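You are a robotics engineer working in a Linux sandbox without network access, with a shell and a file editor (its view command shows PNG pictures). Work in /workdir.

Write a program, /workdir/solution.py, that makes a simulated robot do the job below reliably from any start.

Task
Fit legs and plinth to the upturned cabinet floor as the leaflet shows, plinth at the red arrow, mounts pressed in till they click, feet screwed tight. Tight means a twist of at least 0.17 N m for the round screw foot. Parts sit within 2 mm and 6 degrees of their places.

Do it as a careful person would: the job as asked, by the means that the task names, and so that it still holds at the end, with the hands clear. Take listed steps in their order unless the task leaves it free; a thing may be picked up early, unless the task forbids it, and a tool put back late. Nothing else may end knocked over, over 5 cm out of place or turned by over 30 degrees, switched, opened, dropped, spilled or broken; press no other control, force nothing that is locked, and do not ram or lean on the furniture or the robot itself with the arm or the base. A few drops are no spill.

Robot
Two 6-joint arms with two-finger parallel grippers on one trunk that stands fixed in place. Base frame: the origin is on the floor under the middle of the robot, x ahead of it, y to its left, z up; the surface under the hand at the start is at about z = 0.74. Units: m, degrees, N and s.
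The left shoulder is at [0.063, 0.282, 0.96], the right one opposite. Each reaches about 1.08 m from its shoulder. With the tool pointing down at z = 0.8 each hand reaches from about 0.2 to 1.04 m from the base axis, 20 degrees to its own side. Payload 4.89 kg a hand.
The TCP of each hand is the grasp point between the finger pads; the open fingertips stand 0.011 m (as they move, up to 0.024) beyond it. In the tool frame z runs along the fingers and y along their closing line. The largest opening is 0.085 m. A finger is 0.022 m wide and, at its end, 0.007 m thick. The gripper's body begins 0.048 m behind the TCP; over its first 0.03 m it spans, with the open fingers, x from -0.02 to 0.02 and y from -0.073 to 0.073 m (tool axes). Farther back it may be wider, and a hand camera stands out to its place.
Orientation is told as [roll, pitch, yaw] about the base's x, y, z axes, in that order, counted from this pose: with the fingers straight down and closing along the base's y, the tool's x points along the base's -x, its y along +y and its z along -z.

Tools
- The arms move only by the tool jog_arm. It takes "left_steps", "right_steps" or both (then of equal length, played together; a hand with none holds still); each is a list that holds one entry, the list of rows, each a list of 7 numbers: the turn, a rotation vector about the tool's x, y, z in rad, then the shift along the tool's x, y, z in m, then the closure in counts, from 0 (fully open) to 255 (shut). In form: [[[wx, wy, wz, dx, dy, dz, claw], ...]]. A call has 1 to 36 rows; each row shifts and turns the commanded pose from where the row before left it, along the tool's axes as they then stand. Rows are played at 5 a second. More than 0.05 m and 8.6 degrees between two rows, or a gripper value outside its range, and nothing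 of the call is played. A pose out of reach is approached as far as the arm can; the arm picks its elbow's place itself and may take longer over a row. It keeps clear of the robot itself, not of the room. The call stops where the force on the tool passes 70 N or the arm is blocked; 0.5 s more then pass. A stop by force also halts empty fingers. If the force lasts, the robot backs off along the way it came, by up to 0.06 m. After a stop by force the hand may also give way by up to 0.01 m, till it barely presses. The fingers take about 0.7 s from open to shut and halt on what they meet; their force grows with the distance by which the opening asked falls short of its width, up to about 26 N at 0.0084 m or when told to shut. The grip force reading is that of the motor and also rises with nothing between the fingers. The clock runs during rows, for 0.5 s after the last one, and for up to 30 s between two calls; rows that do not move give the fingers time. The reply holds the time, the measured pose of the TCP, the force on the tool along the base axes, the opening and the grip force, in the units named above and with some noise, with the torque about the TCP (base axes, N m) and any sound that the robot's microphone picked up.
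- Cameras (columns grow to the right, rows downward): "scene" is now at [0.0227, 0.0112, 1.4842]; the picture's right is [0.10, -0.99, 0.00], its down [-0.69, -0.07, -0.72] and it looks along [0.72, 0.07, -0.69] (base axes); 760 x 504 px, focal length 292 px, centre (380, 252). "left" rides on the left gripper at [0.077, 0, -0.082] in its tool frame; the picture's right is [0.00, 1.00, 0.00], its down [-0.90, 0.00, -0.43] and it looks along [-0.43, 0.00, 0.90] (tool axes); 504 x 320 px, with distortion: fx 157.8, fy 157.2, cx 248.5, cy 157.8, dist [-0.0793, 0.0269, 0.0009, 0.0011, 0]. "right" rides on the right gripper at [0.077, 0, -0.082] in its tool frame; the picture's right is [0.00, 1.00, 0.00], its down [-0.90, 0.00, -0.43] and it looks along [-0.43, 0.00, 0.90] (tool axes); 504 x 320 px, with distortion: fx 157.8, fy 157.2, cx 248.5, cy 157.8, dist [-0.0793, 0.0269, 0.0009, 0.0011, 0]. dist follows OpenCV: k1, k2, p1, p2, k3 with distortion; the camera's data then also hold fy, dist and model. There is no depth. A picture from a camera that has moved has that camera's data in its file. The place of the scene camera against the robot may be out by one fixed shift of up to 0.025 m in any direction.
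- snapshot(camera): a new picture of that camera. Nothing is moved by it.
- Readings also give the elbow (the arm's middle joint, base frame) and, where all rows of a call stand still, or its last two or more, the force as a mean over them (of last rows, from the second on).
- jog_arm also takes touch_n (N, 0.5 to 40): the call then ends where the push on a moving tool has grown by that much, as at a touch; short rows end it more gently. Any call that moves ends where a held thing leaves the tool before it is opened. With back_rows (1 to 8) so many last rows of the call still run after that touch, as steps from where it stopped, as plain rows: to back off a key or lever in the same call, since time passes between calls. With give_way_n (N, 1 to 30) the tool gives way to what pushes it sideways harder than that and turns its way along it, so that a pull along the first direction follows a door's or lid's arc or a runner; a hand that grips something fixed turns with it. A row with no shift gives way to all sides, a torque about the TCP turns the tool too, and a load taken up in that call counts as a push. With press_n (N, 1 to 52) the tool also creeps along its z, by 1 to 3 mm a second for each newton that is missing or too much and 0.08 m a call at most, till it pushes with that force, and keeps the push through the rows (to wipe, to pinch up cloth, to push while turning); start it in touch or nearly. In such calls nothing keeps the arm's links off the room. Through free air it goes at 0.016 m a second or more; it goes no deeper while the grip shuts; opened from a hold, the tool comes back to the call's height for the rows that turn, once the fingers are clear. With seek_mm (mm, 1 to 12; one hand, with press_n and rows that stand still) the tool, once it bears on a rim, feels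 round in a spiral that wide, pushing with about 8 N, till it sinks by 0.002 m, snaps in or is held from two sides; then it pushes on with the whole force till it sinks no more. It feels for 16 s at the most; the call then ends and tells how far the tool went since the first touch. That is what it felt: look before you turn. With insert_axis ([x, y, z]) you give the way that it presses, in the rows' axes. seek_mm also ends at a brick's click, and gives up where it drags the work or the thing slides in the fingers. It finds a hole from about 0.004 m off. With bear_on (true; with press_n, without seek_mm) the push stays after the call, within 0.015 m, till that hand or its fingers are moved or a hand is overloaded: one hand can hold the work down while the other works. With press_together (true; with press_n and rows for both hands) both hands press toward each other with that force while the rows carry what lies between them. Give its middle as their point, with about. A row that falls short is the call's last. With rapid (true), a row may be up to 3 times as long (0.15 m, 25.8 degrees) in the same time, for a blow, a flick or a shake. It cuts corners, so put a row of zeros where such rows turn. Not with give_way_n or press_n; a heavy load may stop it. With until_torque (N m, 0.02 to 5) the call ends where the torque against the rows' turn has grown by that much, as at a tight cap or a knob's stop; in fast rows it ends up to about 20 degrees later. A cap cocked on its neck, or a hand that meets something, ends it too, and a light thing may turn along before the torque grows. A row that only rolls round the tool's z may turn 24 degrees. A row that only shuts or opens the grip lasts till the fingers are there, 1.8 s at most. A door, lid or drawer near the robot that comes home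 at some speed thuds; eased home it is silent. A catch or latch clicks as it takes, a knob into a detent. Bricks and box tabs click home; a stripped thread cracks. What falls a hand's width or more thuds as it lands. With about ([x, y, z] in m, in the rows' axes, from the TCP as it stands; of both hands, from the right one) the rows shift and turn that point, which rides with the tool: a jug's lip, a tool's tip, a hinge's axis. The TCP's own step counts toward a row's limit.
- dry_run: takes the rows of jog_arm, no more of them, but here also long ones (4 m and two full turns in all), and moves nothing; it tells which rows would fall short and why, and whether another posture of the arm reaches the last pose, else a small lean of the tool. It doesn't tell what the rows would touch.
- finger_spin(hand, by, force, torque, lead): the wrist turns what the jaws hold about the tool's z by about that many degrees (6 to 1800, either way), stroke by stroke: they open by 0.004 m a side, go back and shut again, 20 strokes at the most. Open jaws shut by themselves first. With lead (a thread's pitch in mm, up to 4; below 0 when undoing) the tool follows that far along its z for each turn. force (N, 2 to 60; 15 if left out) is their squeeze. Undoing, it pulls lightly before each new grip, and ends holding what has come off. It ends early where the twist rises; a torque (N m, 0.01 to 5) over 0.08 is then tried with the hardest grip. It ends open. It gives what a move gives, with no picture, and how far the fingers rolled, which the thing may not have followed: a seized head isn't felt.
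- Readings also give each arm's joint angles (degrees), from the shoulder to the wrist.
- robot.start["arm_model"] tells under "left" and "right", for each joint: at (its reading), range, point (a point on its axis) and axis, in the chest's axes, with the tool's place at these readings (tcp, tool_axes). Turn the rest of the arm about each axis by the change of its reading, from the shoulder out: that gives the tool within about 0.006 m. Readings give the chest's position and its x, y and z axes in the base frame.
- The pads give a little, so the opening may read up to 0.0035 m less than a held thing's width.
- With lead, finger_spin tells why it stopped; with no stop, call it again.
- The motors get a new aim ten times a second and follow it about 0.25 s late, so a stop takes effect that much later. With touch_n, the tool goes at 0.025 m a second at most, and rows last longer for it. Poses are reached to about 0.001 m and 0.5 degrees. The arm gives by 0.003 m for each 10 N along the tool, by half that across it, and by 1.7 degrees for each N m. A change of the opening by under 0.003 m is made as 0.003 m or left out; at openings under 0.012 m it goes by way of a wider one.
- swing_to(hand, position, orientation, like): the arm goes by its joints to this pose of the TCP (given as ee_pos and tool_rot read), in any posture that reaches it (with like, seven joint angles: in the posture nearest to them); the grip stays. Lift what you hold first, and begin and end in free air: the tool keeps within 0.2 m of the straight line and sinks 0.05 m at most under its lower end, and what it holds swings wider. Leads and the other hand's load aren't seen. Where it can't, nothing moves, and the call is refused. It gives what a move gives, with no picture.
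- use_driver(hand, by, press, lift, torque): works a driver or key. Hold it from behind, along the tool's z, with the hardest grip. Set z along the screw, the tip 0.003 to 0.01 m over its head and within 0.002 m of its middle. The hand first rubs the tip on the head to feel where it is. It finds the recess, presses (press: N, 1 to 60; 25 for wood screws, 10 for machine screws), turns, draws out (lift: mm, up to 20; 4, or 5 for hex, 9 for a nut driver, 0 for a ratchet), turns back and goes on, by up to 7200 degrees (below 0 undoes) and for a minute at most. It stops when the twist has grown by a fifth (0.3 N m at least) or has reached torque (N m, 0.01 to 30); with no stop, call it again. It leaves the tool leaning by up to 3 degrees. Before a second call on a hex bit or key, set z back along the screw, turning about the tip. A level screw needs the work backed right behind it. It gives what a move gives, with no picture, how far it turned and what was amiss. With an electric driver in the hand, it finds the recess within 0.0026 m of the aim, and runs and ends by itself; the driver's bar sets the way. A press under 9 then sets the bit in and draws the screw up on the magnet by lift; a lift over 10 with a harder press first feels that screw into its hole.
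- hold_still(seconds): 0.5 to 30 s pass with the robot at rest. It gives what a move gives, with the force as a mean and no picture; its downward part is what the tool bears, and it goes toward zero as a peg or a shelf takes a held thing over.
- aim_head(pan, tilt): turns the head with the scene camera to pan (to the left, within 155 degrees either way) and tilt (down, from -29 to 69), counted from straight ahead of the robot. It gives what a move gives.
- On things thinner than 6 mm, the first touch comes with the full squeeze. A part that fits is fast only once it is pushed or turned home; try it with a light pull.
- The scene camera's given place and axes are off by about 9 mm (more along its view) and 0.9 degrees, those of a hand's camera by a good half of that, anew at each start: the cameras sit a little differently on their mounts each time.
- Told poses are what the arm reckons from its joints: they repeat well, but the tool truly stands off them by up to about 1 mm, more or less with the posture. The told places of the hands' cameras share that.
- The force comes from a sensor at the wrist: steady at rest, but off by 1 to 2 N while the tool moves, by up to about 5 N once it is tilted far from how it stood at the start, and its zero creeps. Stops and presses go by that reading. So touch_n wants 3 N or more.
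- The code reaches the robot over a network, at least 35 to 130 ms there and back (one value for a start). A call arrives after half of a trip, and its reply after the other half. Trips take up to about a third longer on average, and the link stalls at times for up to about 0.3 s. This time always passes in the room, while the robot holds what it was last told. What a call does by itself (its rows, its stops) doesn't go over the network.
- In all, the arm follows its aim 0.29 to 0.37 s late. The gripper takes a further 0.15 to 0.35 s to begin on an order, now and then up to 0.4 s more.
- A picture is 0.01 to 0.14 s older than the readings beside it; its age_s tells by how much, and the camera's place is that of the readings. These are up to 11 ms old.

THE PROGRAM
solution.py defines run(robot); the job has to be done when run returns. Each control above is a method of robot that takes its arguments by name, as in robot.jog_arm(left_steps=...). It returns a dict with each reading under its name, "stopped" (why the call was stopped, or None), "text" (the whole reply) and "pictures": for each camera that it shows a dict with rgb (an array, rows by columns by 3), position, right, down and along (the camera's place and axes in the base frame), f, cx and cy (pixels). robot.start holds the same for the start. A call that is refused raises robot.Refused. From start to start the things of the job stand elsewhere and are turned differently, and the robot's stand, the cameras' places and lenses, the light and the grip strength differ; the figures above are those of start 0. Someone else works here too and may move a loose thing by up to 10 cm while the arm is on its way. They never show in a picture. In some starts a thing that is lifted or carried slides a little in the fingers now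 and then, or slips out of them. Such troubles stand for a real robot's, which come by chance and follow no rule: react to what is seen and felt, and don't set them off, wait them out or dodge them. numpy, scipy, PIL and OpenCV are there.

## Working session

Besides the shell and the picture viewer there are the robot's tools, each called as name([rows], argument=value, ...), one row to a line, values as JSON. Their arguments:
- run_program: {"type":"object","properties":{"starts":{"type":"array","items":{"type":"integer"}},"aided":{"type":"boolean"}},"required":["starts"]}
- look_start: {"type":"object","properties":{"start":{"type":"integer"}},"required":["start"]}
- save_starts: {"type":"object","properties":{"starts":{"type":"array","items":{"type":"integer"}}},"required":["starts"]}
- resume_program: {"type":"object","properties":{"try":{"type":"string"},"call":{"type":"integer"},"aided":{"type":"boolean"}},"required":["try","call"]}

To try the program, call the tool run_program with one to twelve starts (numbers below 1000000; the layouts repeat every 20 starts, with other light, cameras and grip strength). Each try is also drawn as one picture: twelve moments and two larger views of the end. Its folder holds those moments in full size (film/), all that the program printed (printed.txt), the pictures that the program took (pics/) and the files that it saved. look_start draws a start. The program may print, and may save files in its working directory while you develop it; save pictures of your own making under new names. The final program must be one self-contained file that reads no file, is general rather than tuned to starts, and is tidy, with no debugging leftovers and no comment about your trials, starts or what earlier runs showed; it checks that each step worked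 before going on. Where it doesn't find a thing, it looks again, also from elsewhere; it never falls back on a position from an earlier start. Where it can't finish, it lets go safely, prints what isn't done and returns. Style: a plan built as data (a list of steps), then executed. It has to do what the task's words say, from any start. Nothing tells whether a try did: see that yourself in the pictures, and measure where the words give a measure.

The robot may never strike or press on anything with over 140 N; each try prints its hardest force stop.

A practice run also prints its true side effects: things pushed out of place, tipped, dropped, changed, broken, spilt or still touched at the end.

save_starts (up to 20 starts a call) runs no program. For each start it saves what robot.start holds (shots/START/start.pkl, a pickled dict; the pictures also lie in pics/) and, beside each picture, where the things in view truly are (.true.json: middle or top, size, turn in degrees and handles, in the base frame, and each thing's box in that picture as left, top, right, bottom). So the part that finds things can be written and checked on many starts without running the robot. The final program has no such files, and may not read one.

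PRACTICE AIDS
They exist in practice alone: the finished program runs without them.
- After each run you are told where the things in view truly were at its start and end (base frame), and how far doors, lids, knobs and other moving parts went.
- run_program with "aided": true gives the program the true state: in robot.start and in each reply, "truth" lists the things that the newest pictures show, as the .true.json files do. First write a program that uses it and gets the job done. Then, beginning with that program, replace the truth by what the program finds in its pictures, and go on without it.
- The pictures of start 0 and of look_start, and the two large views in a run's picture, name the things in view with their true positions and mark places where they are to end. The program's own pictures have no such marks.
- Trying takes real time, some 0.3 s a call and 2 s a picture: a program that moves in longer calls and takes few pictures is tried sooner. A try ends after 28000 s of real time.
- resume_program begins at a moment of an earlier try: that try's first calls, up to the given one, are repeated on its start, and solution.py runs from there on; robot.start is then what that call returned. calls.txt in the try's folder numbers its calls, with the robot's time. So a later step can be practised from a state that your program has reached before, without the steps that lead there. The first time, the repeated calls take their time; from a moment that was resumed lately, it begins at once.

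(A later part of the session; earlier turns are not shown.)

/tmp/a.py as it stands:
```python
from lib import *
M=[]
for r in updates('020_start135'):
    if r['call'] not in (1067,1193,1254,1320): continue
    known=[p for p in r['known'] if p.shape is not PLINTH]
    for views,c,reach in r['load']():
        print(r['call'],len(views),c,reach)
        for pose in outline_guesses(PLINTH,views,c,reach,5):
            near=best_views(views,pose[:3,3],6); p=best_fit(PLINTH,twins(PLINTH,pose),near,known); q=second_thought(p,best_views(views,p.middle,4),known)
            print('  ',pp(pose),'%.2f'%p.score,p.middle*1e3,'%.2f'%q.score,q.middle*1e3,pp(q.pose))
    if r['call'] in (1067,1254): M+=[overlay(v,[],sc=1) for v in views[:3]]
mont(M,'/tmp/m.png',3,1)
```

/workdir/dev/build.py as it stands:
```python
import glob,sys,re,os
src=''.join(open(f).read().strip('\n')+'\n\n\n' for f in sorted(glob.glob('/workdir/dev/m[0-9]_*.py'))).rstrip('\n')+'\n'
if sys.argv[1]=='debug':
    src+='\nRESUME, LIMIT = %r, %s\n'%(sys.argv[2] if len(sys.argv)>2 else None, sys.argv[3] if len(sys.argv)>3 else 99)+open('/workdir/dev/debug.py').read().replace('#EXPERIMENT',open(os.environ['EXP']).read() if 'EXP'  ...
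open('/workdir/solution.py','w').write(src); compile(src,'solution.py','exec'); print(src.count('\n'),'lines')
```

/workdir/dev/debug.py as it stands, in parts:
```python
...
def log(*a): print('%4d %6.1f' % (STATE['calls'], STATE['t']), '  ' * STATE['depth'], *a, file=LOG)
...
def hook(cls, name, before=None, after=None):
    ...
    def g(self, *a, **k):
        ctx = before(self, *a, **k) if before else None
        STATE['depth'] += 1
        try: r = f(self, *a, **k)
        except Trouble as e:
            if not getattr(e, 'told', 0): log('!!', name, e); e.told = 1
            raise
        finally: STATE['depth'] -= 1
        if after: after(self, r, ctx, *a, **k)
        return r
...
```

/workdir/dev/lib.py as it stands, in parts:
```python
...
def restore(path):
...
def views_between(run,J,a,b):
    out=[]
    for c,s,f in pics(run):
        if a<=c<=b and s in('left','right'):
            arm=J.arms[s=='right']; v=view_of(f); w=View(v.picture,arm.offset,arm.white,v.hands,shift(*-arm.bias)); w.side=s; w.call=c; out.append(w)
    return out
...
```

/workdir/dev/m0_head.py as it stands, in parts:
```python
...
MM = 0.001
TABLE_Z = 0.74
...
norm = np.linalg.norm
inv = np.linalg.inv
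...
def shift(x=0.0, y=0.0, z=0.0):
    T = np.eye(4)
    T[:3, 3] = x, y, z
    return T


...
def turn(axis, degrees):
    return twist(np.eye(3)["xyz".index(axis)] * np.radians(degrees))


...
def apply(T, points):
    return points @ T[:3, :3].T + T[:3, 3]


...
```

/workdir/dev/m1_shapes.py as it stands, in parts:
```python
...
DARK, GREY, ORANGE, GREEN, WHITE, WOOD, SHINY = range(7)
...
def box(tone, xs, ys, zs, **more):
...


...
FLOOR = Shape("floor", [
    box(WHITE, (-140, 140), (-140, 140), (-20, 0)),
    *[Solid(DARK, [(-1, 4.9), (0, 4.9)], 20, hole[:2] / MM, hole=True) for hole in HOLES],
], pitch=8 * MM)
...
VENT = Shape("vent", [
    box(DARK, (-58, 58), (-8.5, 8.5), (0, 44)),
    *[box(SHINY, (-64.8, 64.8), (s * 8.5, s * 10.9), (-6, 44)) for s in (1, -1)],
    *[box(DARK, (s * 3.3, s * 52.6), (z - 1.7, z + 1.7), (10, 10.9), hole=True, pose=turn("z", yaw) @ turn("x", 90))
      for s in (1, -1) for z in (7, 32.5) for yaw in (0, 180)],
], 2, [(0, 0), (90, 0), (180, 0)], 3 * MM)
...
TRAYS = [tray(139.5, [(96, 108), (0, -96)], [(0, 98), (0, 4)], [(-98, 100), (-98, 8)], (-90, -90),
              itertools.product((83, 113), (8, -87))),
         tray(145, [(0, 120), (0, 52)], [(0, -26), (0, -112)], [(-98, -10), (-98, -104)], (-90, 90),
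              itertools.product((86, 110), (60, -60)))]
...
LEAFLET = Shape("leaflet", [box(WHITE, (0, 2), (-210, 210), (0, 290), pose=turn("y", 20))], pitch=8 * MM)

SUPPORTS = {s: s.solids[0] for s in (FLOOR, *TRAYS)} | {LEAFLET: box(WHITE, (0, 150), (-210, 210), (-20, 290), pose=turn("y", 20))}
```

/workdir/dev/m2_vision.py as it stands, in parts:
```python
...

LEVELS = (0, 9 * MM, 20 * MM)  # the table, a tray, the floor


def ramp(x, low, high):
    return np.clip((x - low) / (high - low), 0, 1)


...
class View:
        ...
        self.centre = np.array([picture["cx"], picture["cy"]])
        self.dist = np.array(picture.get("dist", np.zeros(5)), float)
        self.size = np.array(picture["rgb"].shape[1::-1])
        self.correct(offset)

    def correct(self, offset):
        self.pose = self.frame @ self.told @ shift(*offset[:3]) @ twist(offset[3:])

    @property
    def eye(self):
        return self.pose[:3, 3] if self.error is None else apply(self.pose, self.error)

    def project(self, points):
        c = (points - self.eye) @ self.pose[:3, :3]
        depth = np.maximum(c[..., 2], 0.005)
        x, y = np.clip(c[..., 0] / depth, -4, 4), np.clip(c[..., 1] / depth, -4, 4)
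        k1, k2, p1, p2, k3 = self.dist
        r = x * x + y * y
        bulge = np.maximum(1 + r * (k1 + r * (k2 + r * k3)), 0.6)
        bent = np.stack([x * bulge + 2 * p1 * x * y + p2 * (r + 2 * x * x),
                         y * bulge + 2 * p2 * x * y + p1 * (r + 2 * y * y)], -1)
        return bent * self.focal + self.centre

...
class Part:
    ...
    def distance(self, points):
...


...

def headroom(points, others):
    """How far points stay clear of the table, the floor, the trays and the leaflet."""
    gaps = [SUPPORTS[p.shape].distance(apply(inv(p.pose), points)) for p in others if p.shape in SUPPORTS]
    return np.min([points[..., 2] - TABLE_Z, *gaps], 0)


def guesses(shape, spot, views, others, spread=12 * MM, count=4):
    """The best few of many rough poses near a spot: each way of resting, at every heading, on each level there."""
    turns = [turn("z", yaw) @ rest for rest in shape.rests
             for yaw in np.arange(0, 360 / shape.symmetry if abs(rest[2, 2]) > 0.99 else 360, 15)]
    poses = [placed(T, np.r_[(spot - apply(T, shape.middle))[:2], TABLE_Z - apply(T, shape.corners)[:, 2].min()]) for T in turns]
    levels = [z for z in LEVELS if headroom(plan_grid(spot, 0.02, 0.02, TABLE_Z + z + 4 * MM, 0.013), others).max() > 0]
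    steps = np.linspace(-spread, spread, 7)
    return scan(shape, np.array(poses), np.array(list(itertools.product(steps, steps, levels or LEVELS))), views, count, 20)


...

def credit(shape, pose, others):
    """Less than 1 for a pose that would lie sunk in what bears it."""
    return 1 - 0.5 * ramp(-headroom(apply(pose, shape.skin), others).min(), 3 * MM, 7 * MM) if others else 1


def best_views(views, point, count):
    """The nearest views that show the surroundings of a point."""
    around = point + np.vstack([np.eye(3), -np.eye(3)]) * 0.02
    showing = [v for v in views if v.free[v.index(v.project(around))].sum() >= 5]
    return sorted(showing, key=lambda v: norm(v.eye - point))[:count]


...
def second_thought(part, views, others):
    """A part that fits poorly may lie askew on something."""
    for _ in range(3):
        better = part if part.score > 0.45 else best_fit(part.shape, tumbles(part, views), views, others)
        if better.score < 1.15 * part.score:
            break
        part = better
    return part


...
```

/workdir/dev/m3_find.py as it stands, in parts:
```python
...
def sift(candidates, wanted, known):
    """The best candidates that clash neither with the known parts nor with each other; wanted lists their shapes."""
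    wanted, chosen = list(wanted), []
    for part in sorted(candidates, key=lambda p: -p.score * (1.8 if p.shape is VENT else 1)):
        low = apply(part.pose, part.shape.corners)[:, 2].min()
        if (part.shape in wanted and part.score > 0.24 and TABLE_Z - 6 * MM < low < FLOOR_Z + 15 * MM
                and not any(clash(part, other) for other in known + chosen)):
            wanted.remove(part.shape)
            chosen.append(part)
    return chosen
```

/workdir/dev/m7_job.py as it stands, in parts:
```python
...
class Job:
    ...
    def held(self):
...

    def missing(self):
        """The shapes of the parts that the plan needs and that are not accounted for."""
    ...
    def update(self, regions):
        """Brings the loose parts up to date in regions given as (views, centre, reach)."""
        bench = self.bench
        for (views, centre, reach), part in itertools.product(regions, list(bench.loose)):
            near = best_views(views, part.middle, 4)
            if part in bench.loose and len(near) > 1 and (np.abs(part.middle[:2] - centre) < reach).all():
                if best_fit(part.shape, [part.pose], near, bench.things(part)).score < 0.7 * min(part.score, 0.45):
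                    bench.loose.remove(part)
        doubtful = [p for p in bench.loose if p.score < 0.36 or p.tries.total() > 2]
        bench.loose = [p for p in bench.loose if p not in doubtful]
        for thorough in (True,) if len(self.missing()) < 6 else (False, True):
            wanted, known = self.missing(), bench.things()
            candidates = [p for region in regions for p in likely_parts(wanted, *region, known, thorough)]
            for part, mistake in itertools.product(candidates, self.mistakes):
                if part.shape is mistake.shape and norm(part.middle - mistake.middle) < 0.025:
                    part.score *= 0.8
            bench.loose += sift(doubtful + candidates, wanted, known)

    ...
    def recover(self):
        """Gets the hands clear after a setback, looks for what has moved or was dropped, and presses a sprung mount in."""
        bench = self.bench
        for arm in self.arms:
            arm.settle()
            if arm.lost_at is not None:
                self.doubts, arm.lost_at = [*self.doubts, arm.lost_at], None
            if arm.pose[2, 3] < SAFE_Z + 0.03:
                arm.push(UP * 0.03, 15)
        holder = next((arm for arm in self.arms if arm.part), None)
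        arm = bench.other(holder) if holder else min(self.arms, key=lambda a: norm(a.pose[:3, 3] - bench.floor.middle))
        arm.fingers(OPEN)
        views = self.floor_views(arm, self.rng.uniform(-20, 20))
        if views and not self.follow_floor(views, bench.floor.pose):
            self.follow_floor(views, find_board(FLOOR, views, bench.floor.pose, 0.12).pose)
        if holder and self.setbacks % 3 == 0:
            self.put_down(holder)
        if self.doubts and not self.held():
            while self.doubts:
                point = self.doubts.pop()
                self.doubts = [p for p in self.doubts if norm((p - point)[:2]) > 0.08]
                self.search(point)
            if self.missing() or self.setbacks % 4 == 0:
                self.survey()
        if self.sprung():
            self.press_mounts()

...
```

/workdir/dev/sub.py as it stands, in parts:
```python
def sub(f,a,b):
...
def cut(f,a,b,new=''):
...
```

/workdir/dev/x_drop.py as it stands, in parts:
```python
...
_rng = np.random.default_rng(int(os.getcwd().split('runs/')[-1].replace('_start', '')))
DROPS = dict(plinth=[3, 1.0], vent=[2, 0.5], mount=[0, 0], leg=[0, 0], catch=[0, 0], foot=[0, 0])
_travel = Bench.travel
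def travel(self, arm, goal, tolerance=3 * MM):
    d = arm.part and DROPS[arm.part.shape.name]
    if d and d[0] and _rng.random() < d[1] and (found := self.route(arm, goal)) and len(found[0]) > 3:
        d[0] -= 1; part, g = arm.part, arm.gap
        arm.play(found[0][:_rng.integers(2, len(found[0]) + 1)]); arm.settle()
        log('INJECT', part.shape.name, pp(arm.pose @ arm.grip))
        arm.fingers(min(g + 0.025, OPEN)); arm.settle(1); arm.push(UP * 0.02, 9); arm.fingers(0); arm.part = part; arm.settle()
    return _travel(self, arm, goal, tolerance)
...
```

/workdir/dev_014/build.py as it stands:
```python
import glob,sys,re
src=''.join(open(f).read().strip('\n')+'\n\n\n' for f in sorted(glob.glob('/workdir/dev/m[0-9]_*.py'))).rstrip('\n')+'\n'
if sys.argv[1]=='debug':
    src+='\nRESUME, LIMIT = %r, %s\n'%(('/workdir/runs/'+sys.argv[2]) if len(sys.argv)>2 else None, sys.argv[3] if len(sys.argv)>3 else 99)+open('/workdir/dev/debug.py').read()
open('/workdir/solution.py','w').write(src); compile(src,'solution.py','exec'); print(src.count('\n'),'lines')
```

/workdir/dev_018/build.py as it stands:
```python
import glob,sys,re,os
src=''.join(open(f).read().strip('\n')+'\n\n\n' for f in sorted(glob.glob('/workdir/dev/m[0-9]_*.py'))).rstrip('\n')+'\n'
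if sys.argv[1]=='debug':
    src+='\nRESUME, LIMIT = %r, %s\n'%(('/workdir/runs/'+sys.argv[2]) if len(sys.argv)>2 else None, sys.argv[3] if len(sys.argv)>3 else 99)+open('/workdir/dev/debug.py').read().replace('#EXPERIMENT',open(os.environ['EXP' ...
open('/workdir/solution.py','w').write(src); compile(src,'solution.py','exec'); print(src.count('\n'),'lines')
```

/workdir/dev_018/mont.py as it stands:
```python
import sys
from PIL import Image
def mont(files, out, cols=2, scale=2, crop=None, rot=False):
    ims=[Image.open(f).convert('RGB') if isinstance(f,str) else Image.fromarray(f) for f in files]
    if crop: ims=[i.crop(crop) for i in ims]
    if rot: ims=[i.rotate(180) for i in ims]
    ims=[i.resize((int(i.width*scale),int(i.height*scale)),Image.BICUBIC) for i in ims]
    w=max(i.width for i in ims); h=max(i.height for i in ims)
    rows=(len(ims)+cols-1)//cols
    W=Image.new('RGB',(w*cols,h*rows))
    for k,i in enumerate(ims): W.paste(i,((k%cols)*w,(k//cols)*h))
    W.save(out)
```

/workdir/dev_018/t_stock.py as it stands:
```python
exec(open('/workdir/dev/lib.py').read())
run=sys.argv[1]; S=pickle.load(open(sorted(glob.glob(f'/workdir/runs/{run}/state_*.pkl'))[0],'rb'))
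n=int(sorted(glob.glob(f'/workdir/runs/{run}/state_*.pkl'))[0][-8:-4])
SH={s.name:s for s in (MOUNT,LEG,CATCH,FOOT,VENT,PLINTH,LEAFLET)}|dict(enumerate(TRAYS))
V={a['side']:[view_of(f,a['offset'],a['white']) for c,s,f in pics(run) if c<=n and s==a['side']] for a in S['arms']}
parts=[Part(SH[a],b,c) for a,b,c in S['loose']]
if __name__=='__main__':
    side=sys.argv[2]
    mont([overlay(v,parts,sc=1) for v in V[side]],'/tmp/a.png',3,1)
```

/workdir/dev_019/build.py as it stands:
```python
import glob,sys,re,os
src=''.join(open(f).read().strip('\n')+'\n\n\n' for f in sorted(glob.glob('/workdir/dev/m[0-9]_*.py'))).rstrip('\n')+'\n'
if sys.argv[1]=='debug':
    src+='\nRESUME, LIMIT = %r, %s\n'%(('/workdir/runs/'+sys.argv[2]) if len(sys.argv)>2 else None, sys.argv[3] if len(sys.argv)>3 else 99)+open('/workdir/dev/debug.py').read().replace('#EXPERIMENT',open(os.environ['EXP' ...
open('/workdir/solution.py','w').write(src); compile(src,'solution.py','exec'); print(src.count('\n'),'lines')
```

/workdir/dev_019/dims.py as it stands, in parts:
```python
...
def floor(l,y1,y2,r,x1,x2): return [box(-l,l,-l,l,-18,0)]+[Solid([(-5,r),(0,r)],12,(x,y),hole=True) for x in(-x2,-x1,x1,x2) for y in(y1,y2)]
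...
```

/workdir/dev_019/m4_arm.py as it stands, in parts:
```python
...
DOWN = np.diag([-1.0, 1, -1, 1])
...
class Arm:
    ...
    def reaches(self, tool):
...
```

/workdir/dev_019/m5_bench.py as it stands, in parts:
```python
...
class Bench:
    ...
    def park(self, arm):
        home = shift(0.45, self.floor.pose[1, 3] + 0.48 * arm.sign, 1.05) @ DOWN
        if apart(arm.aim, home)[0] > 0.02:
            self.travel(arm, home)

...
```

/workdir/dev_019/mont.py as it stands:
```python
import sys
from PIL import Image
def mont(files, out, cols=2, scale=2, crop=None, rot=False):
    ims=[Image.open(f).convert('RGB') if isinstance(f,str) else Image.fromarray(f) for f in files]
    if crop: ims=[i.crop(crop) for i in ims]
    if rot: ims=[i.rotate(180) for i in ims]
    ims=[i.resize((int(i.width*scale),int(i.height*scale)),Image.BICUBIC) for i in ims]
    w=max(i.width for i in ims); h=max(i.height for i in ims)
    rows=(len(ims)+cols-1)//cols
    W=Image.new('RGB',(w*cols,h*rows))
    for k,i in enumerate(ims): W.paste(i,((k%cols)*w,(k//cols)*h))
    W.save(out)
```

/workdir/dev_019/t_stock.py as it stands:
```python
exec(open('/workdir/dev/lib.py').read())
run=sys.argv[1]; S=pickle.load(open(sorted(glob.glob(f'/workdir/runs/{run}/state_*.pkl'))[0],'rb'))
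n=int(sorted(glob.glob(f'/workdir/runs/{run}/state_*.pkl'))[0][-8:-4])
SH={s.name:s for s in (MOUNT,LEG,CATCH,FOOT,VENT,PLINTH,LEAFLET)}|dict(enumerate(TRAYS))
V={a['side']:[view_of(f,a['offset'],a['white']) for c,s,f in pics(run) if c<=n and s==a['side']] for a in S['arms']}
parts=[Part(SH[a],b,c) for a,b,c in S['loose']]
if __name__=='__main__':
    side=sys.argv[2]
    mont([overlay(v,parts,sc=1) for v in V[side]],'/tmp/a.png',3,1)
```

View /tmp/m.png

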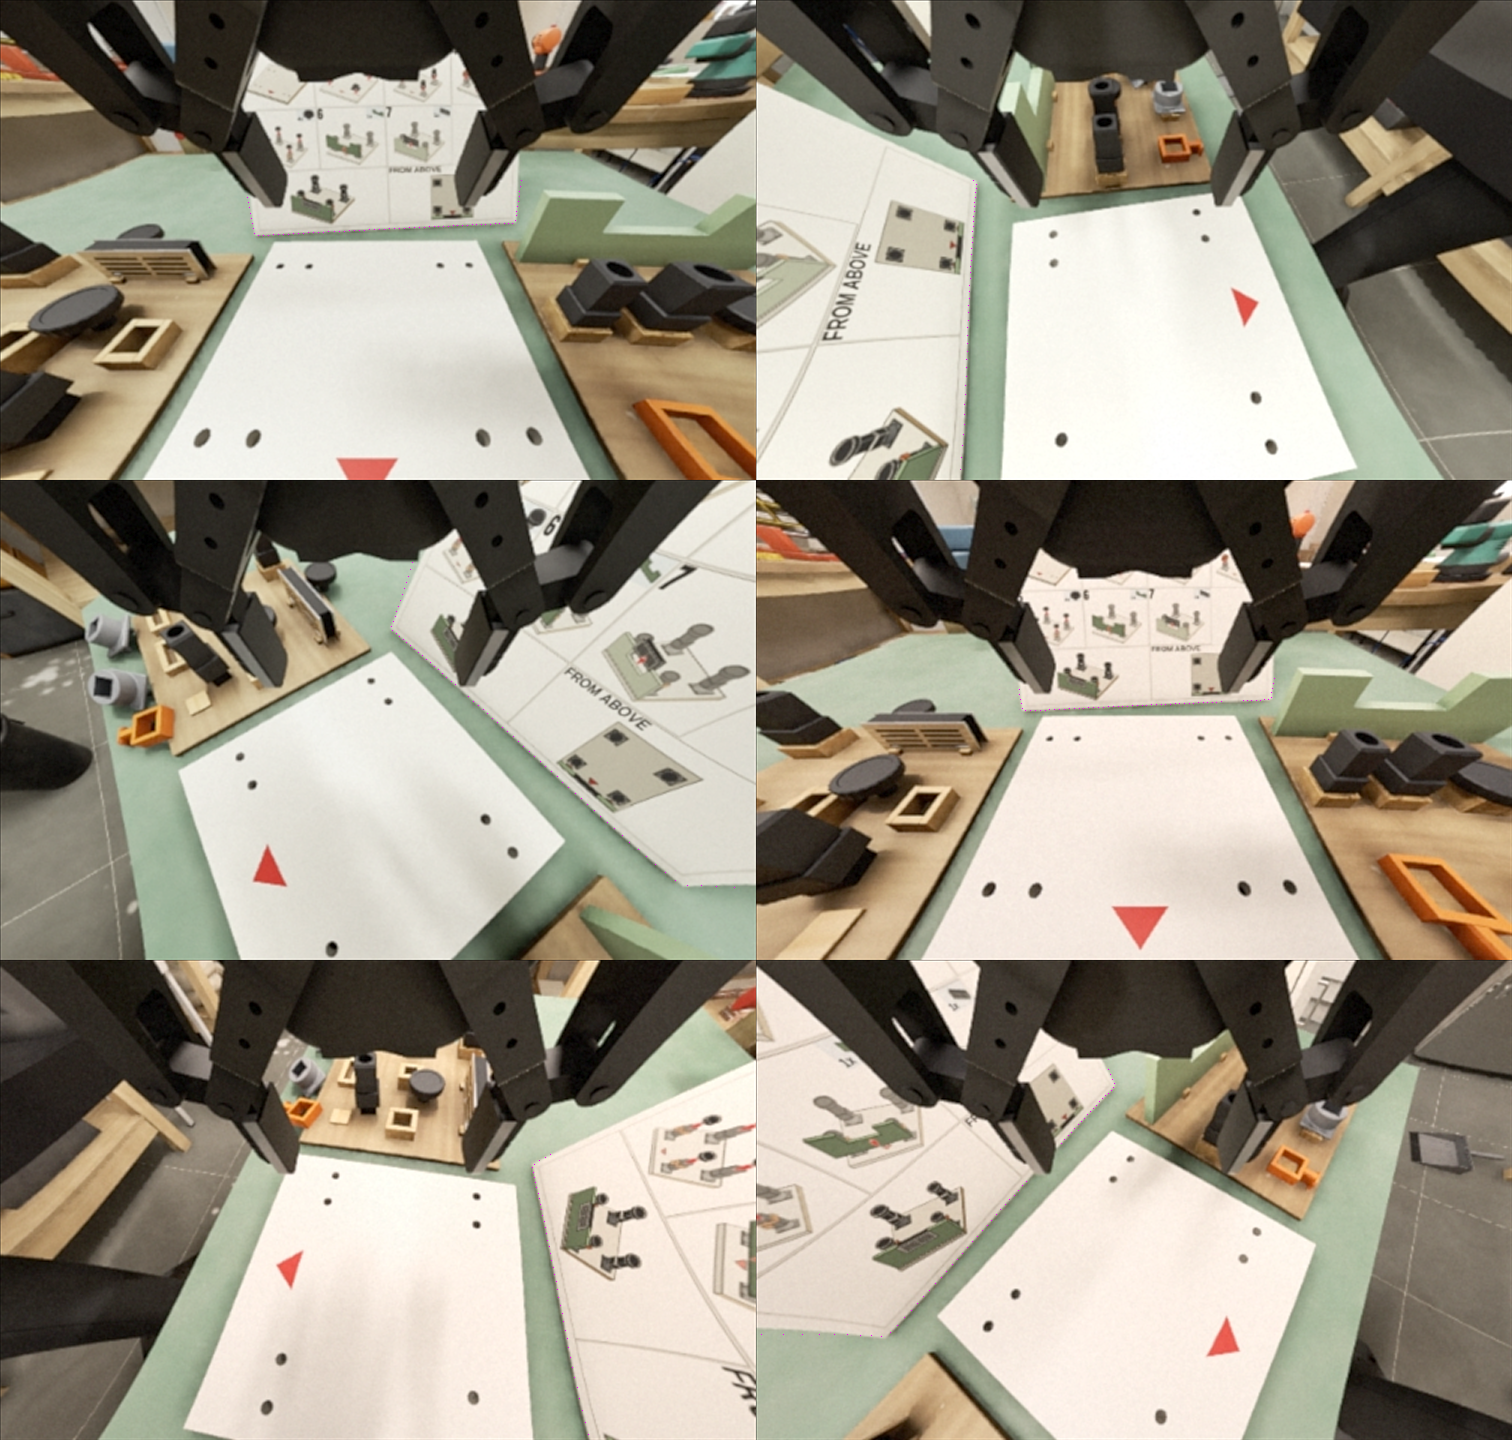

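```bash
cd /workdir; cat > /tmp/e.py <<'E'
from sub import *
sub('m1_shapes.py','''SUPPORTS = {s: s.solids[0] for s in (FLOOR, *TRAYS)} | {LEAFLET: box(WHITE, (0, 150), (-210, 210), (-20, 290), pose=turn("y", 20))}''',
'''BEHIND_LEAFLET = box(WHITE, (-6, 150), (-210, 210), (-20, 290), pose=turn("y", 20))''')
cut('m2_vision.py','def headroom(','def guesses(','''def headroom(points, others):
    """How far points stay clear of the table, the floor and the trays."""
    gaps = [p.shape.solids[0].distance(apply(inv(p.pose), points)) for p in others if p.shape in (FLOOR, *TRAYS)]
    return np.min([points[..., 2] - TABLE_Z, *gaps], 0)


''')
cut('m2_vision.py','def credit(','def best_views(','''def credit(shape, pose, others):
    """Less than 1 for a pose that would lie sunk in what bears it, or that is only a picture on the leaflet."""
    if any(p.shape is LEAFLET and BEHIND_LEAFLET.distance(apply(inv(p.pose) @ pose, shape.middle)) < 0 for p in others):
        return 0.5
    return 1 - 0.5 * ramp(-headroom(apply(pose, shape.skin), others).min(), 3 * MM, 7 * MM) if others else 1


''')
sub('m2_vision.py','''    @property
    def bounds(self):''','''    @property
    def merit(self):
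        """The score, allowing for the vent's shine."""
        return self.score * (1.8 if self.shape is VENT else 1)

    @property
    def bounds(self):''')
sub('m3_find.py','key=lambda p: -p.score * (1.8 if p.shape is VENT else 1)','key=lambda p: -p.merit')
sub('m2_vision.py','LEVELS = (0, 9 * MM, 20 * MM)  # the table, a tray, the floor\n','LEVELS = (0, 9 * MM, 20 * MM)  # the table, a tray, the floor\nSURE = 0.43  # the merit of a fit that can be trusted\n')
sub('m2_vision.py','part if part.score > 0.45 else','part if part.merit > SURE + 0.03 else')
sub('m7_job.py','if p.score < 0.36 or p.tries.total() > 2]','if p.merit < SURE or p.tries.total() > 2]')
sub('m7_job.py','''        if self.doubts and not self.held():
            while''','''        if self.doubts and not self.held():
            before = list(bench.loose)
            while''')
sub('m7_job.py','if self.missing() or self.setbacks % 4 == 0:','if self.missing() or self.setbacks % 4 == 0 or any(p.merit < SURE and p not in before for p in bench.loose):')
sub('m5_bench.py','''        home = shift(0.45, self.floor.pose[1, 3] + 0.48 * arm.sign, 1.05) @ DOWN
''','''        """Takes an arm out of the way; one that holds a part stays over the bench."""
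        x, y = self.floor.pose[:2, 3]
        home = (shift(x, y + 0.4 * arm.sign, 0.97) if arm.part else shift(0.45, y + 0.48 * arm.sign, 1.05)) @ DOWN
''')
sub('debug.py','''            if not getattr(e, 'told', 0): log('!!', name, e); e.told = 1
''','''            if not getattr(e, 'told', 0):
                log('!!', name, e); e.told = 1; STATE[str(e)] = STATE.get(str(e), 0) + 1
                if STATE[str(e)] > (1 if 'to be found' in str(e) else 5): raise SystemError('given up')
''')
sub('x_drop.py','plinth=[3, 1.0], vent=[2, 0.5]','plinth=[2, 0.6], vent=[2, 0.5]')
E
dev/py /tmp/e.py; sed -i 's/1067,1193,1254,1320/1254,1320/' /tmp/a.py; dev/py /tmp/a.py | head -4; cat > /tmp/c.py <<'E'
from lib import *
import glob
for run in sorted(glob.glob('/workdir/runs/01[89]_*')):
    J=restore(sorted(glob.glob(run+'/state_*'))[0][14:-4]); x,y=J.bench.floor.pose[:2,3]
    print(run[-8:],'%.2f %.2f'%(x,y),[a.reaches(shift(x,y+.4*a.sign,.97)@DOWN) for a in J.arms])
E
dev/py /tmp/c.py
```

```text
1254 4 [0.7 0.1] (0.2, 0.2)
   [770.9 183.2 774.4] [-97.   0. 168.] 0.60 [759.4 136.8 772.6] 0.60 [759.4 136.8 772.6] [768.2 184.9 768.5] [ 90.3   0.  -10.4]
   [770.9 183.2 768. ] [ 90.   0. -12.] 0.60 [759.4 136.8 772.6] 0.60 [759.4 136.8 772.6] [768.2 184.9 768.5] [ 90.3   0.  -10.4]
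   [746.9  79.2 768. ] [ 90.   0. 168.] 0.17 [757.3 126.  772.6] 0.17 [757.3 126.  772.6] [746.6  78.7 765. ] [ 86.3  -0.2 167.3]
start120 0.82 0.08 [np.True_, np.True_]
start121 0.71 0.08 [np.True_, np.True_]
start122 0.75 -0.01 [np.True_, np.True_]
start123 0.88 -0.03 [np.True_, np.True_]
start124 0.75 -0.03 [np.True_, np.True_]
start125 0.73 0.03 [np.True_, np.True_]
start128 0.79 -0.04 [np.True_, np.True_]
start129 0.78 -0.03 [np.True_, np.True_]
start130 0.84 0.03 [np.True_, np.True_]
start131 0.74 -0.07 [np.True_, np.True_]
start133 0.69 0.02 [np.True_, np.True_]
start134 0.67 0.13 [np.True_, np.True_]
start135 0.68 0.13 [np.True_, np.True_]
start136 0.79 -0.02 [np.True_, np.True_]
start137 0.77 0.02 [np.True_, np.True_]
start138 0.67 -0.07 [np.True_, np.True_]
```

```bash
cd /workdir; sed -i 's/home = (shift(x, y + 0.4 \* arm.sign, 0.97)/home = (shift(min(x, 0.8), y + 0.4 * arm.sign, 0.97)/' dev/m5_bench.py; EXP=dev/x_drop.py python3 dev/build.py debug 019_start135/state_1005.pkl,019_start138/state_1175.pkl
```

```text
2181 lines
```

resume_program(try="019_start135", call=1005, aided=true)

```text
start 135: the program ran to its end; ended at 2399 s after 354 calls; force stops 0; side effects: plinth board on the floor; picture: runs/021_start135/film.png
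truly, at the start (base frame, m): upturned cabinet floor middle [0.685, 0.13, 0.75], turned -90.0 degrees; square black leg middle [0.622, 0.373, 0.789], turned -79.0 degrees; square black leg middle [0.699, -0.073, 0.79], turned -94.0 degrees; square black leg middle [0.771, 0.548, 0.79], turned -90.0 degrees; square black leg middle [0.695, -0.14, 0.79], turned -94.0 degrees; orange plinth catch middle [0.522, 0.349, 0.754], turned -108.0 degrees; orange plinth catch middle [0.597, -0.096, 0.757], turned -94.0 degrees; green plinth middle [0.794, -0.199, 0.798], turned -94.0 degrees; silver plinth vent middle [0.773, 0.4, 0.774], turned -90.0 degrees; grey leg mount middle [0.519, 0.531, 0.761], turned 67.0 degrees; grey leg mount middle [0.511, 0.425, 0.758], turned -48.0 degrees; grey leg mount middle [0.593, -0.196, 0.768], turned -94.0 degrees; grey leg mount middle [0.624, -0.289, 0.767], turned 103.0 degrees; round screw foot middle [0.826, 0.464, 0.758], turned 96.0 degrees; round screw foot middle [0.701, 0.409, 0.767], turned 101.0 degrees; round screw foot middle [0.69, -0.218, 0.768], turned -94.0 degrees
truly, at the end (base frame, m): upturned cabinet floor middle [0.685, 0.131, 0.75], turned -90.0 degrees; square black leg middle [0.607, 0.229, 0.808], turned -90.0 degrees; square black leg middle [0.607, 0.033, 0.808], turned -90.0 degrees; square black leg middle [0.777, 0.229, 0.808], turned -91.0 degrees; square black leg middle [0.777, 0.032, 0.808], turned -91.0 degrees; orange plinth catch middle [0.598, 0.033, 0.818], turned -90.0 degrees; orange plinth catch middle [0.597, 0.229, 0.818], turned -90.0 degrees; green plinth middle [0.419, 0.236, 0.012], turned 20.0 degrees; silver plinth vent middle [0.773, 0.4, 0.774], turned -90.0 degrees;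 grey leg mount middle [0.777, 0.033, 0.768], turned 90.0 degrees; grey leg mount middle [0.777, 0.229, 0.768], turned -90.0 degrees; grey leg mount middle [0.607, 0.033, 0.768], turned -90.0 degrees; grey leg mount middle [0.607, 0.229, 0.768], turned 90.0 degrees; round screw foot middle [0.777, 0.229, 0.843], turned -89.0 degrees; round screw foot middle [0.777, 0.032, 0.843], turned -98.0 degrees; round screw foot middle [0.607, 0.229, 0.843], turned 101.0 degrees
setback: the plinth slipped out of the fingers
setback: the plinth slipped out of the fingers
setback: no plinth is to be found
tted'); n += 1
                 ~~~~~~~~~~~^^^^^^^^^^^^^^^^^^^^^^
  File "solution.py", line 1970, in persist
    return action(*arguments)
  File "solution.py", line 2068, in g
    try: r = f(self, *a, **k)
             ~^^^^^^^^^^^^^^^
  File "solution.py", line 1894, in fit
    self.place(step, seats)
    ~~~~~~~~~~^^^^^^^^^^^^^
  File "solution.py", line 1771, in place
    arm, seat = self.fetch(step, seats)
                ~~~~~~~~~~^^^^^^^^^^^^^
  File "solution.py", line 2072, in g
    if STATE[str(e)] > (1 if 'to be found' in str(e) else 5): raise SystemError('given up')
                                                              ^^^^^^^^^^^^^^^^^^^^^^^^^^^^^
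SystemError: given up
```

```bash
cd /workdir; grep -v 'follow' runs/021_start135/log.txt | cut -c1-250 | head -120
```

```text
1005    0.0  FIT plinth 1 setbacks 0
1005    0.0      choose right [ 788.3 -197.9  748.4] [ -0.1  -0.1 -93.7] 0.55 (0, -126, 0)
1013 1831.2      inspect 0.55 [ 788.2 -197.4  749.3] [  0.   -0.  -93.8] moved 1.0 err [-1.4  1.3  0.2] tilt 0.0/0 yaw -94/-94.0
1013 1831.2      grasp [ 0.   0.  52.4] [  0.   0. 180.] tool [ 788.2 -197.4  801.7] [-0.   0.  86.2] gap 27
1017 1839.1      take, last match 0.73 err [-1.3  1.6  0. ] tilt 0.1/0 yaw -94/-94.0
1023 1847.4      took [ 0.4 -0.2  0.4] [ 0.1  0.4 -0.3] F [ 0.2 -0.1 -0.2] T [-0.08  0.02  0.04] gap 16.1 want 16.0
1025 1851.1    load plinth 3.40
1027 1856.2      INJECT plinth [588.1  82.1 889.6] [ -0.4  -0.3 -90.5]
1028 1857.8      >> jog_arm {} ['heard: thud']
1032 1863.8      !! carry the plinth slipped out of the fingers
1032 1863.8  RECOVER
1055 1893.6    SEARCH
1069 1914.2      update missing [] new [('plinth', 0.51, 494, 79, 759)] gone [] UNSEEN []
1069 1914.2  FIT plinth 1 setbacks 1
1069 1914.2      choose right [543.3  78.4 768.4] [105.    0.2 -91.3] 0.51 (0, -126, 0)
1079 1947.6      inspect 0.53 [542.9  78.2 769.1] [105.8   0.2 -91.3] moved 0.4 err [-1.4  1.3  0. ] tilt 105.8/105 yaw -91/-91.0
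1079 1947.6      grasp [-33.7  13.8  27. ] [-90.   0.  15.] tool [513.9 112.5 775.2] [ 16.3 -14.2 -95.4] gap 65
1086 1957.3      take, last match 0.68 err [-1.4  1.5 -0.1] tilt 105.5/105 yaw -91/-91.0
1092 1966.5      took [-0.1 -0.4 -0.2] [-0.  -0.3  0.1] F [ 0.4 -1.1 -0.3] T [0.14 0.08 0.03] gap 54.1 want 54.0
1094 1970.1    load plinth 2.80
1096 1975.4        INJECT plinth [542.6 108.4 923.6] [ 90.2   6.1 -43.7]
1097 1977.0        >> jog_arm {} ['heard: thud, thud']
1101 1983.2        !! gauge the plinth slipped out of the fingers
1101 1983.2  RECOVER
1119 2007.3    SEARCH
1133 2028.0      update missing ['plinth'] new [] gone [] UNSEEN [('plinth', array([419., 236.,  12.]), 90, 20.0)]
1133 2028.0    SURVEY
1202 2135.2      update missing ['plinth'] new [] gone [] UNSEEN [('plinth', array([419., 236.,  12.]), 90, 20.0)]
1202 2135.2  FIT plinth 1 setbacks 2
1202 2135.2      SURVEY
1273 2258.5        update missing ['plinth'] new [] gone [] UNSEEN [('plinth', array([419., 236.,  12.]), 90, 20.0)]
1273 2258.5      !! fetch no plinth is to be found
1273 2258.5  RECOVER
1292 2312.5  FIT plinth 1 setbacks 3
1292 2312.5      SURVEY
1359 2399.2        update missing ['plinth'] new [] gone [] UNSEEN [('plinth', array([419., 236.,  12.]), 90, 20.0)]
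1359 2399.2      !! fetch no plinth is to be found
1359 2399.2  Traceback (most recent call last):
  File "solution.py", line 2068, in g
    try: r = f(self, *a, **k)
             ~^^^^^^^^^^^^^^^
  File "solution.py", line 1636, in fetch
    raise Trouble(f"no {shape.name} is to be found")
<run_path>.Trouble: no plinth is to be found

During handling of the above exception, another exception occurred:

Traceback (most recent call last):
  File "solution.py", line 2177, in run
    seats.remove(job.persist(job.fit, step, seats)); print(step.shape.name, 'fitted'); n += 1
                 ~~~~~~~~~~~^^^^^^^^^^^^^^^^^^^^^^
  File "solution.py", line 1970, in persist
    return action(*arguments)
  File "solution.py", line 2068, in g
    try: r = f(self, *a, **k)
             ~^^^^^^^^^^^^^^^
  File "solution.py", line 1894, in fit
    self.place(step, seats)
    ~~~~~~~~~~^^^^^^^^^^^^^
  File "solution.py", line 1771, in place
    arm, seat = self.fetch(step, seats)
                ~~~~~~~~~~^^^^^^^^^^^^^
  File "solution.py", line 2072, in g
    if STATE[str(e)] > (1 if 'to be found' in str(e) else 5): raise SystemError('given up')
                                                              ^^^^^^^^^^^^^^^^^^^^^^^^^^^^^
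SystemError: given up

1359 2399.2  END wall 821
```

```bash
cd /workdir; sed -i 's/plinth=\[2, 0.6\]/plinth=[1, 1.0]/; s/_rng.integers(2, len(found\[0\]) + 1)/_rng.integers(len(found[0]) \/\/ 3 + 1, int(len(found[0]) * FAR) + 2)/; s/^_travel = /FAR = 0.65\n_travel = /' dev/x_drop.py; EXP=dev/x_drop.py python3 dev/build.py debug 019_start135/state_1005.pkl,019_start138/state_1175.pkl
```

```text
2182 lines
```

resume_program(try="019_start135", call=1005, aided=true)

```text
start 135: the program ran to its end; ended at 2658 s after 474 calls; force stops 0; side effects: none; picture: runs/022_start135/film.png
truly, at the start (base frame, m): upturned cabinet floor middle [0.685, 0.13, 0.75], turned -90.0 degrees; square black leg middle [0.622, 0.373, 0.789], turned -79.0 degrees; square black leg middle [0.699, -0.073, 0.79], turned -94.0 degrees; square black leg middle [0.771, 0.548, 0.79], turned -90.0 degrees; square black leg middle [0.695, -0.14, 0.79], turned -94.0 degrees; orange plinth catch middle [0.522, 0.349, 0.754], turned -108.0 degrees; orange plinth catch middle [0.597, -0.096, 0.757], turned -94.0 degrees; green plinth middle [0.794, -0.199, 0.798], turned -94.0 degrees; silver plinth vent middle [0.773, 0.4, 0.774], turned -90.0 degrees; grey leg mount middle [0.519, 0.531, 0.761], turned 67.0 degrees; grey leg mount middle [0.511, 0.425, 0.758], turned -48.0 degrees; grey leg mount middle [0.593, -0.196, 0.768], turned -94.0 degrees; grey leg mount middle [0.624, -0.289, 0.767], turned 103.0 degrees; round screw foot middle [0.826, 0.464, 0.758], turned 96.0 degrees; round screw foot middle [0.701, 0.409, 0.767], turned 101.0 degrees; round screw foot middle [0.69, -0.218, 0.768], turned -94.0 degrees
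truly, at the end (base frame, m): upturned cabinet floor middle [0.685, 0.131, 0.75], turned -90.0 degrees; square black leg middle [0.607, 0.229, 0.808], turned -90.0 degrees; square black leg middle [0.607, 0.033, 0.808], turned -90.0 degrees; square black leg middle [0.777, 0.229, 0.808], turned -91.0 degrees; square black leg middle [0.777, 0.032, 0.808], turned -91.0 degrees; orange plinth catch middle [0.597, 0.032, 0.818], turned -90.0 degrees; orange plinth catch middle [0.597, 0.229, 0.818], turned -90.0 degrees; green plinth middle [0.564, 0.131, 0.809], turned -90.0 degrees; silver plinth vent middle [0.559, 0.131, 0.833], turned -90.0 degrees; grey leg mount middle [0.777, 0.033, 0.768], turned 90.0 degrees; grey leg mount middle [0.777, 0.229, 0.768], turned -90.0 degrees; grey leg mount middle [0.607, 0.033, 0.768], turned -90.0 degrees; grey leg mount middle [0.607, 0.229, 0.768], turned 90.0 degrees; round screw foot middle [0.777, 0.229, 0.843], turned -89.0 degrees; round screw foot middle [0.777, 0.032, 0.843], turned -98.0 degrees; round screw foot middle [0.607, 0.229, 0.843], turned 102.0 degrees
setback: the plinth slipped out of the fingers
plinth fitted
setback: the vent slipped out of the fingers
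setback: there is no room to look at the vent in the fingers
setback: the vent slipped out of the fingers
vent fitted
```

```bash
cd /workdir; grep -v 'follow\|take, last\|choose' runs/022_start135/log.txt | cut -c1-220 | head -150
```

```text
1005    0.0  FIT plinth 1 setbacks 0
1013 1831.8      inspect 0.56 [ 788.3 -197.2  749.3] [ -0.    0.1 -93.7] moved 1.0 err [-1.3  1.4  0.1] tilt 0.1/0 yaw -94/-94.0
1013 1831.8      grasp [ 0.   0.  52.4] [  0.   0. 180.] tool [ 788.3 -197.3  801.7] [ 0.  -0.1 86.3] gap 27
1023 1848.1      took [ 0.8 -0.6 -0.2] [-0.2 -0.1 -0.1] F [0.7 0.2 0. ] T [-0.1   0.03  0.07] gap 16.1 want 16.0
1025 1851.8    load plinth 2.80
1027 1856.5      INJECT plinth [627.6  38.3 890.6] [ -0.1   0.  -91.1]
1032 1864.1      !! carry the plinth slipped out of the fingers
1032 1864.1  RECOVER
1050 1888.0    SEARCH
1065 1910.2      update missing [] new [('plinth', 0.53, 699, 29, 778)] gone [] UNSEEN []
1065 1910.2  FIT plinth 1 setbacks 1
1073 1954.0      inspect 0.62 [650.5  27.7 774.5] [-79.7  -2.8 -87.6] moved 0.4 err [-0.6  0.9 -0.1] tilt 79.8/80 yaw -88/-87.0
1073 1954.0      grasp [ 33.7 -13.8  27. ] [90.  0. 15.] tool [676.   -4.1 794.5] [ 10.5  12.  -84.9] gap 65
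1084 1970.3      took [-0.2 -0.4  0.1] [ 0.1 -0.2  0.2] F [-0.2  0.7  0. ] T [ 0.15 -0.02  0.1 ] gap 54.1 want 54.0
1086 1974.0    load plinth 3.30
1100 1997.4      gauge 0.63 [-0.5  0.8 -0.3] [-0.   0.4 -0. ] bias [-0.2 -0.1  0.3] gap 54.1 z 1056 err [-1.  -0.1 -0.8] tilt 139.8/140 yaw 171/172.0
1100 1997.4      HAND_OVER
1110 2020.8        took [ 0.4 -1.5  0.3] [0.6 0.  0.1] F [0.6 3.9 0.3] T [-0.19 -0.13 -0.16] gap 16.1 want 16.0
1128 2056.7      gauge 0.45 [-0.1 -0.1  4.7] [-0.  -0.3 -0.7] bias [ 2.4  0.3 -1.1] gap 16.1 z 1002 err [1.9 1.5 1. ] tilt 39.8/40 yaw -159/-159.0
1132 2063.4    seat 0.75 floor [ 1.2 -0.6  0. ] -0.1 host [ 0. -0.  0.] 0.0 tool left [557.9 131.4 889.3] [ 0.1  0.1 89.5] err [0.4 2.4 0.8] tilt 0.2/1 yaw -90/-91.0
1138 2075.0      push [ -0.   -0.  -33.6] 4 short 8.2 F [ 0.5  0.9 -1.5] T [-0.1   0.15  0.07] gap 16.1 [-0.5  0.   1.6] [-0.3 -0.1  0.1]
1138 2075.0    inserted
1142 2080.4    confirm 0.75 1 [ 0.3 -1.5  0.3] [ 0.3 -0.1 -0.8] err [-1.1  1.6  0.1] tilt 0.3/0 yaw -91/-91.0
1142 2080.4    TRUE_UP
1158 2102.6      plinth 0.84 5 [0.1 0.1 0.6] [-0.1  0.2 -0.8] middle [0.3 0.1 0.6] truth [('plinth', array([   1., -122.,   59.]), 0), ('h vent', array([-269.,   88.,   24.]), 0)]
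1158 2102.6  FIT vent 1 setbacks 0
1167 2116.3      inspect 0.38 [773.1 401.5 754.9] [-0.9 -0.2 89.7] moved 2.3 err [-0.2  1.4 -0.1] tilt 0.9/0 yaw 90/-90.0
1167 2116.3      grasp [ 0.   0.  38.2] [0. 0. 0.] tool [772.5 401.4 793.1] [-0.9 -0.2 89.7] gap 33
1179 2133.0      took [ 0.5 -0.1  0.5] [-0.1  0.1 -0.3] F [1.  1.5 1.4] T [-0.19  0.11  0.01] gap 22.1 want 21.8
1181 2136.7    load vent 1.20
1196 2159.0      gauge 0.45 [0.8 1.1 5.7] [ 0.1 -0.3  0.4] bias [-0.5  1.1 -0.5] gap 22.1 z 943 err [ 0.6 -0.8  2.2] tilt 49.9/50 yaw 180/0.0
1198 2162.9      INJECT vent [605.7  62.2 897.4] [   8.9  -16.1 -123.5]
1203 2170.7      !! carry the vent slipped out of the fingers
1203 2170.7  RECOVER
1221 2196.4    SEARCH
1235 2214.8      update missing [] new [('vent', 0.34, 650, 210, 785)] gone [] UNSEEN []
1235 2214.8  FIT vent 1 setbacks 1
1242 2252.4      inspect 0.37 [663.8 205.3 771.9] [-47.7  -0.4  66.1] moved 1.5 err [-0.1  0.9 -0.3] tilt 47.7/49 yaw 66/-114.0
1242 2252.4      grasp [-39.1   0.   45.8] [  0. -30.   0.] tool [648.6 254.5 803. ] [  51.6  -19.3 -137. ] gap 33
1253 2274.8      took [-0.2  0.5  0.1] [-0.3 -0.4  0.3] F [0.5 1.2 2.5] T [-0.08 -0.09 -0.04] gap 22.1 want 21.8
1255 2278.5    load vent 1.00
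1255 2278.5        !! gauge there is no room to look at the vent in the fingers
1255 2278.5  RECOVER
1261 2291.5    INJECT vent [706.8 347.2 872.7] [ -5.   -0.9 114.6]
1262 2293.1    >> jog_arm {} ['heard: thud']
1266 2299.1    !! recover the vent slipped out of the fingers
1266 2299.1  RECOVER
1284 2322.8    SEARCH
1297 2340.1      update missing ['vent'] new [] gone [] UNSEEN [('vent', array([904., 462., 751.]), 90, -14.0)]
1297 2340.1    SURVEY
1378 2465.8      update missing [] new [('vent', 0.4, 903, 462, 751)] gone [] UNSEEN []
1378 2465.8  FIT vent 1 setbacks 3
1387 2507.4      inspect 0.45 [908.  481.2 751.3] [-89.    0.  165.5] moved 0.9 err [-0.7  0.8  0.6] tilt 89.0/90 yaw 166/-14.0
1387 2507.4      grasp [42.  13.1 19. ] [-90.   0.   0.] tool [944.  452.5 764.7] [ -1.   -0.  -14.5] gap 61
1398 2523.9      took [-0.5 -0.5  0.4] [-0.2 -0.2  0. ] F [0.4 1.3 1.2] T [-0.16  0.04  0.  ] gap 49.7 want 50.0
1400 2527.6    load vent 1.70
1418 2552.7      gauge 0.41 [-0.   1.2 -0.6] [-0.1  0.3 -0.3] bias [-0.5  1.  -0.3] gap 49.7 z 938 err [ 0.8 -1.6  1.8] tilt 130.2/131 yaw -20/160.0
1418 2552.7      HAND_OVER
1428 2574.7        took [-0.  -0.2 -0.7] [ 0.3 -0.2  0.2] F [-0.8  0.1 -1.6] T [ 0.38 -0.07  0.01] gap 22.1 want 21.8
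1449 2605.0      gauge 0.46 [-0.7 -0.4 -0.5] [-0. -0.  0.] bias [-0.7 -0.3  0.1] gap 22.1 z 973 err [ 0.2 -0.4  0.1] tilt 50.2/50 yaw 20/-160.0
1452 2610.4    seat 0.55 floor [ 0.4 -0.4  0. ] 0.0 host [-0.5 -0.2  0. ] -0.0 tool right [557.4 132.3 954. ] [ 0.3 -0.3 89.9] err [-0.   0.5  0.7] tilt 0.5/0 yaw 90/-90.0
1458 2626.3      push [ -0.   -0.  -64.5] 4 short 7.0 F [0.7 0.2 0.1] T [-0.04  0.12  0.05] gap 22.1 [-0.1 -0.5  0.5] [-0.1 -0.1  0.2]
1458 2626.3    inserted
1462 2631.9    confirm 0.41 1 [ 1.6  0.1 -1.3] [-0.1 -1.4 -0. ] err [ 0.6  1.5 -1. ] tilt 1.4/0 yaw 90/-90.0
1462 2631.9    TRUE_UP
1478 2653.8      plinth 0.81 5 [ 0.2 -0.3  0.2] [-0.1  0.   0.2] middle [ 0.2 -0.2  0.2] truth [('plinth', array([  -0., -121.,   59.]), 0), ('h vent', array([  -0., -126.,   83.]), 0)]
1479 2658.2  END wall 1308
```

```bash
cd /workdir; cat dev/t_stock2.py; ls runs | grep '01[6789]_' | tr '\n' ' '
```

```text
exec(open('/workdir/dev/t_stock.py').read().split("if __name__")[0])
known=[Part(FLOOR,S['floor'])]+[Part(SH[n],p) for n,p in S['boards']]
x,y=S['floor'][:2,3]; wanted=[s.shape for s in PLAN for _ in s.seats]
t0=time.time()
C=[p for side,sg in (('left',1),('right',-1)) for p in likely_parts(wanted,V[side],(x+.02,y+.32*sg),(.35,.34),known)]
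R=sift(C,wanted,known); print(run,'%.0fs'%(time.time()-t0),len(R),[(p.shape.name,round(float(p.score),2),*map(int,p.middle*1e3)) for p in R])
print('next',[(p.shape.name,round(float(p.score),2),*map(int,p.middle*1e3)) for p in sift(C,wanted,known+R)])
016_start106 016_start107 016_start112 016_start119 017_start106 018_start120 018_start121 018_start122 018_start123 018_start124 018_start125 018_start128 018_start129 019_start130 019_start131 019_start133 019_start134 019_start135 019_start136 019_start137 019_start138 
```

```bash
cd /workdir; cat > dev/t_stock3.py <<'E'
from lib import *
for run in sys.argv[1:]:
    st=sorted(glob.glob('/workdir/runs/%s/state_*'%run))[0]; J=restore(st[14:-4]); B=J.bench; old=B.loose; B.loose=[]
    V=views_between(run,J,0,int(st[-8:-4])); x,y=B.floor.pose[:2,3]; t=time.time()
    J.update([([v for v in V if v.side==a.side],(x+.02,y+.32*a.sign),(.35,.34)) for a in J.arms])
    same=lambda p,L: any(q.shape is p.shape and norm(p.middle-q.middle)<.012 for q in L)
    f=lambda L:[(p.shape.name,round(float(p.score),2),*map(int,p.middle*1e3)) for p in L]
    print(run,'%.0fs'%(time.time()-t),len(B.loose),'min merit %.2f'%min(p.merit for p in B.loose),'new',f([p for p in B.loose if not same(p,old)]),'lost',f([p for p in old if not same(p,B.loose)]),flush=True)
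E
(dev/py /workdir/dev/t_stock3.py 017_start106 016_start107 016_start112 016_start119 018_start120 018_start121 018_start122 018_start123 018_start124 018_start125 > /tmp/o0 2>&1 & dev/py /workdir/dev/t_stock3.py 018_start128 018_start129 019_start130 019_start131 019_start133 019_start134 019_start135 019_start136 019_start137 019_start138 > /tmp/o1 2>&1; wait); cat /tmp/o0 /tmp/o1
```

```text
Traceback (most recent call last):
  File "/workdir/dev/t_stock3.py", line 8, in <module>
    print(run,'%.0fs'%(time.time()-t),len(B.loose),'min merit %.2f'%min(p.merit for p in B.loose),'new',f([p for p in B.loose if not same(p,old)]),'lost',f([p for p in old if not same(p,B.loose)]),flush=True)
                                                                    ~~~^^^^^^^^^^^^^^^^^^^^^^^^^^
ValueError: min() iterable argument is empty
018_start128 21s 16 min merit 0.48 new [] lost []
018_start129 52s 16 min merit 0.36 new [('mount', 0.46, 602, 329, 762)] lost []
019_start130 20s 16 min merit 0.37 new [] lost []
019_start131 21s 16 min merit 0.35 new [] lost []
019_start133 21s 16 min merit 0.45 new [('vent', 0.39, 830, 312, 771)] lost []
019_start134 20s 16 min merit 0.50 new [] lost []
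019_start135 18s 16 min merit 0.36 new [] lost []
019_start136 20s 16 min merit 0.43 new [] lost []
019_start137 20s 16 min merit 0.36 new [] lost []
019_start138 20s 16 min merit 0.39 new [] lost []
```

```bash
cd /workdir; (dev/py /workdir/dev/t_stock3.py 016_start107 016_start112 016_start119 018_start120 018_start121 > /tmp/o0 2>&1 & dev/py /workdir/dev/t_stock3.py 016_start106 018_start122 018_start123 018_start124 018_start125 > /tmp/o1 2>&1; wait); cat /tmp/o0 /tmp/o1
```

```text
016_start107 22s 16 min merit 0.45 new [] lost []
016_start112 22s 16 min merit 0.52 new [] lost []
016_start119 22s 16 min merit 0.50 new [] lost []
018_start120 22s 16 min merit 0.42 new [] lost []
018_start121 23s 16 min merit 0.51 new [] lost []
016_start106 20s 16 min merit 0.44 new [] lost []
018_start122 20s 16 min merit 0.50 new [('plinth', 0.55, 936, -361, 796)] lost []
018_start123 22s 16 min merit 0.43 new [] lost []
018_start124 21s 16 min merit 0.48 new [] lost []
018_start125 22s 16 min merit 0.46 new [] lost []
```

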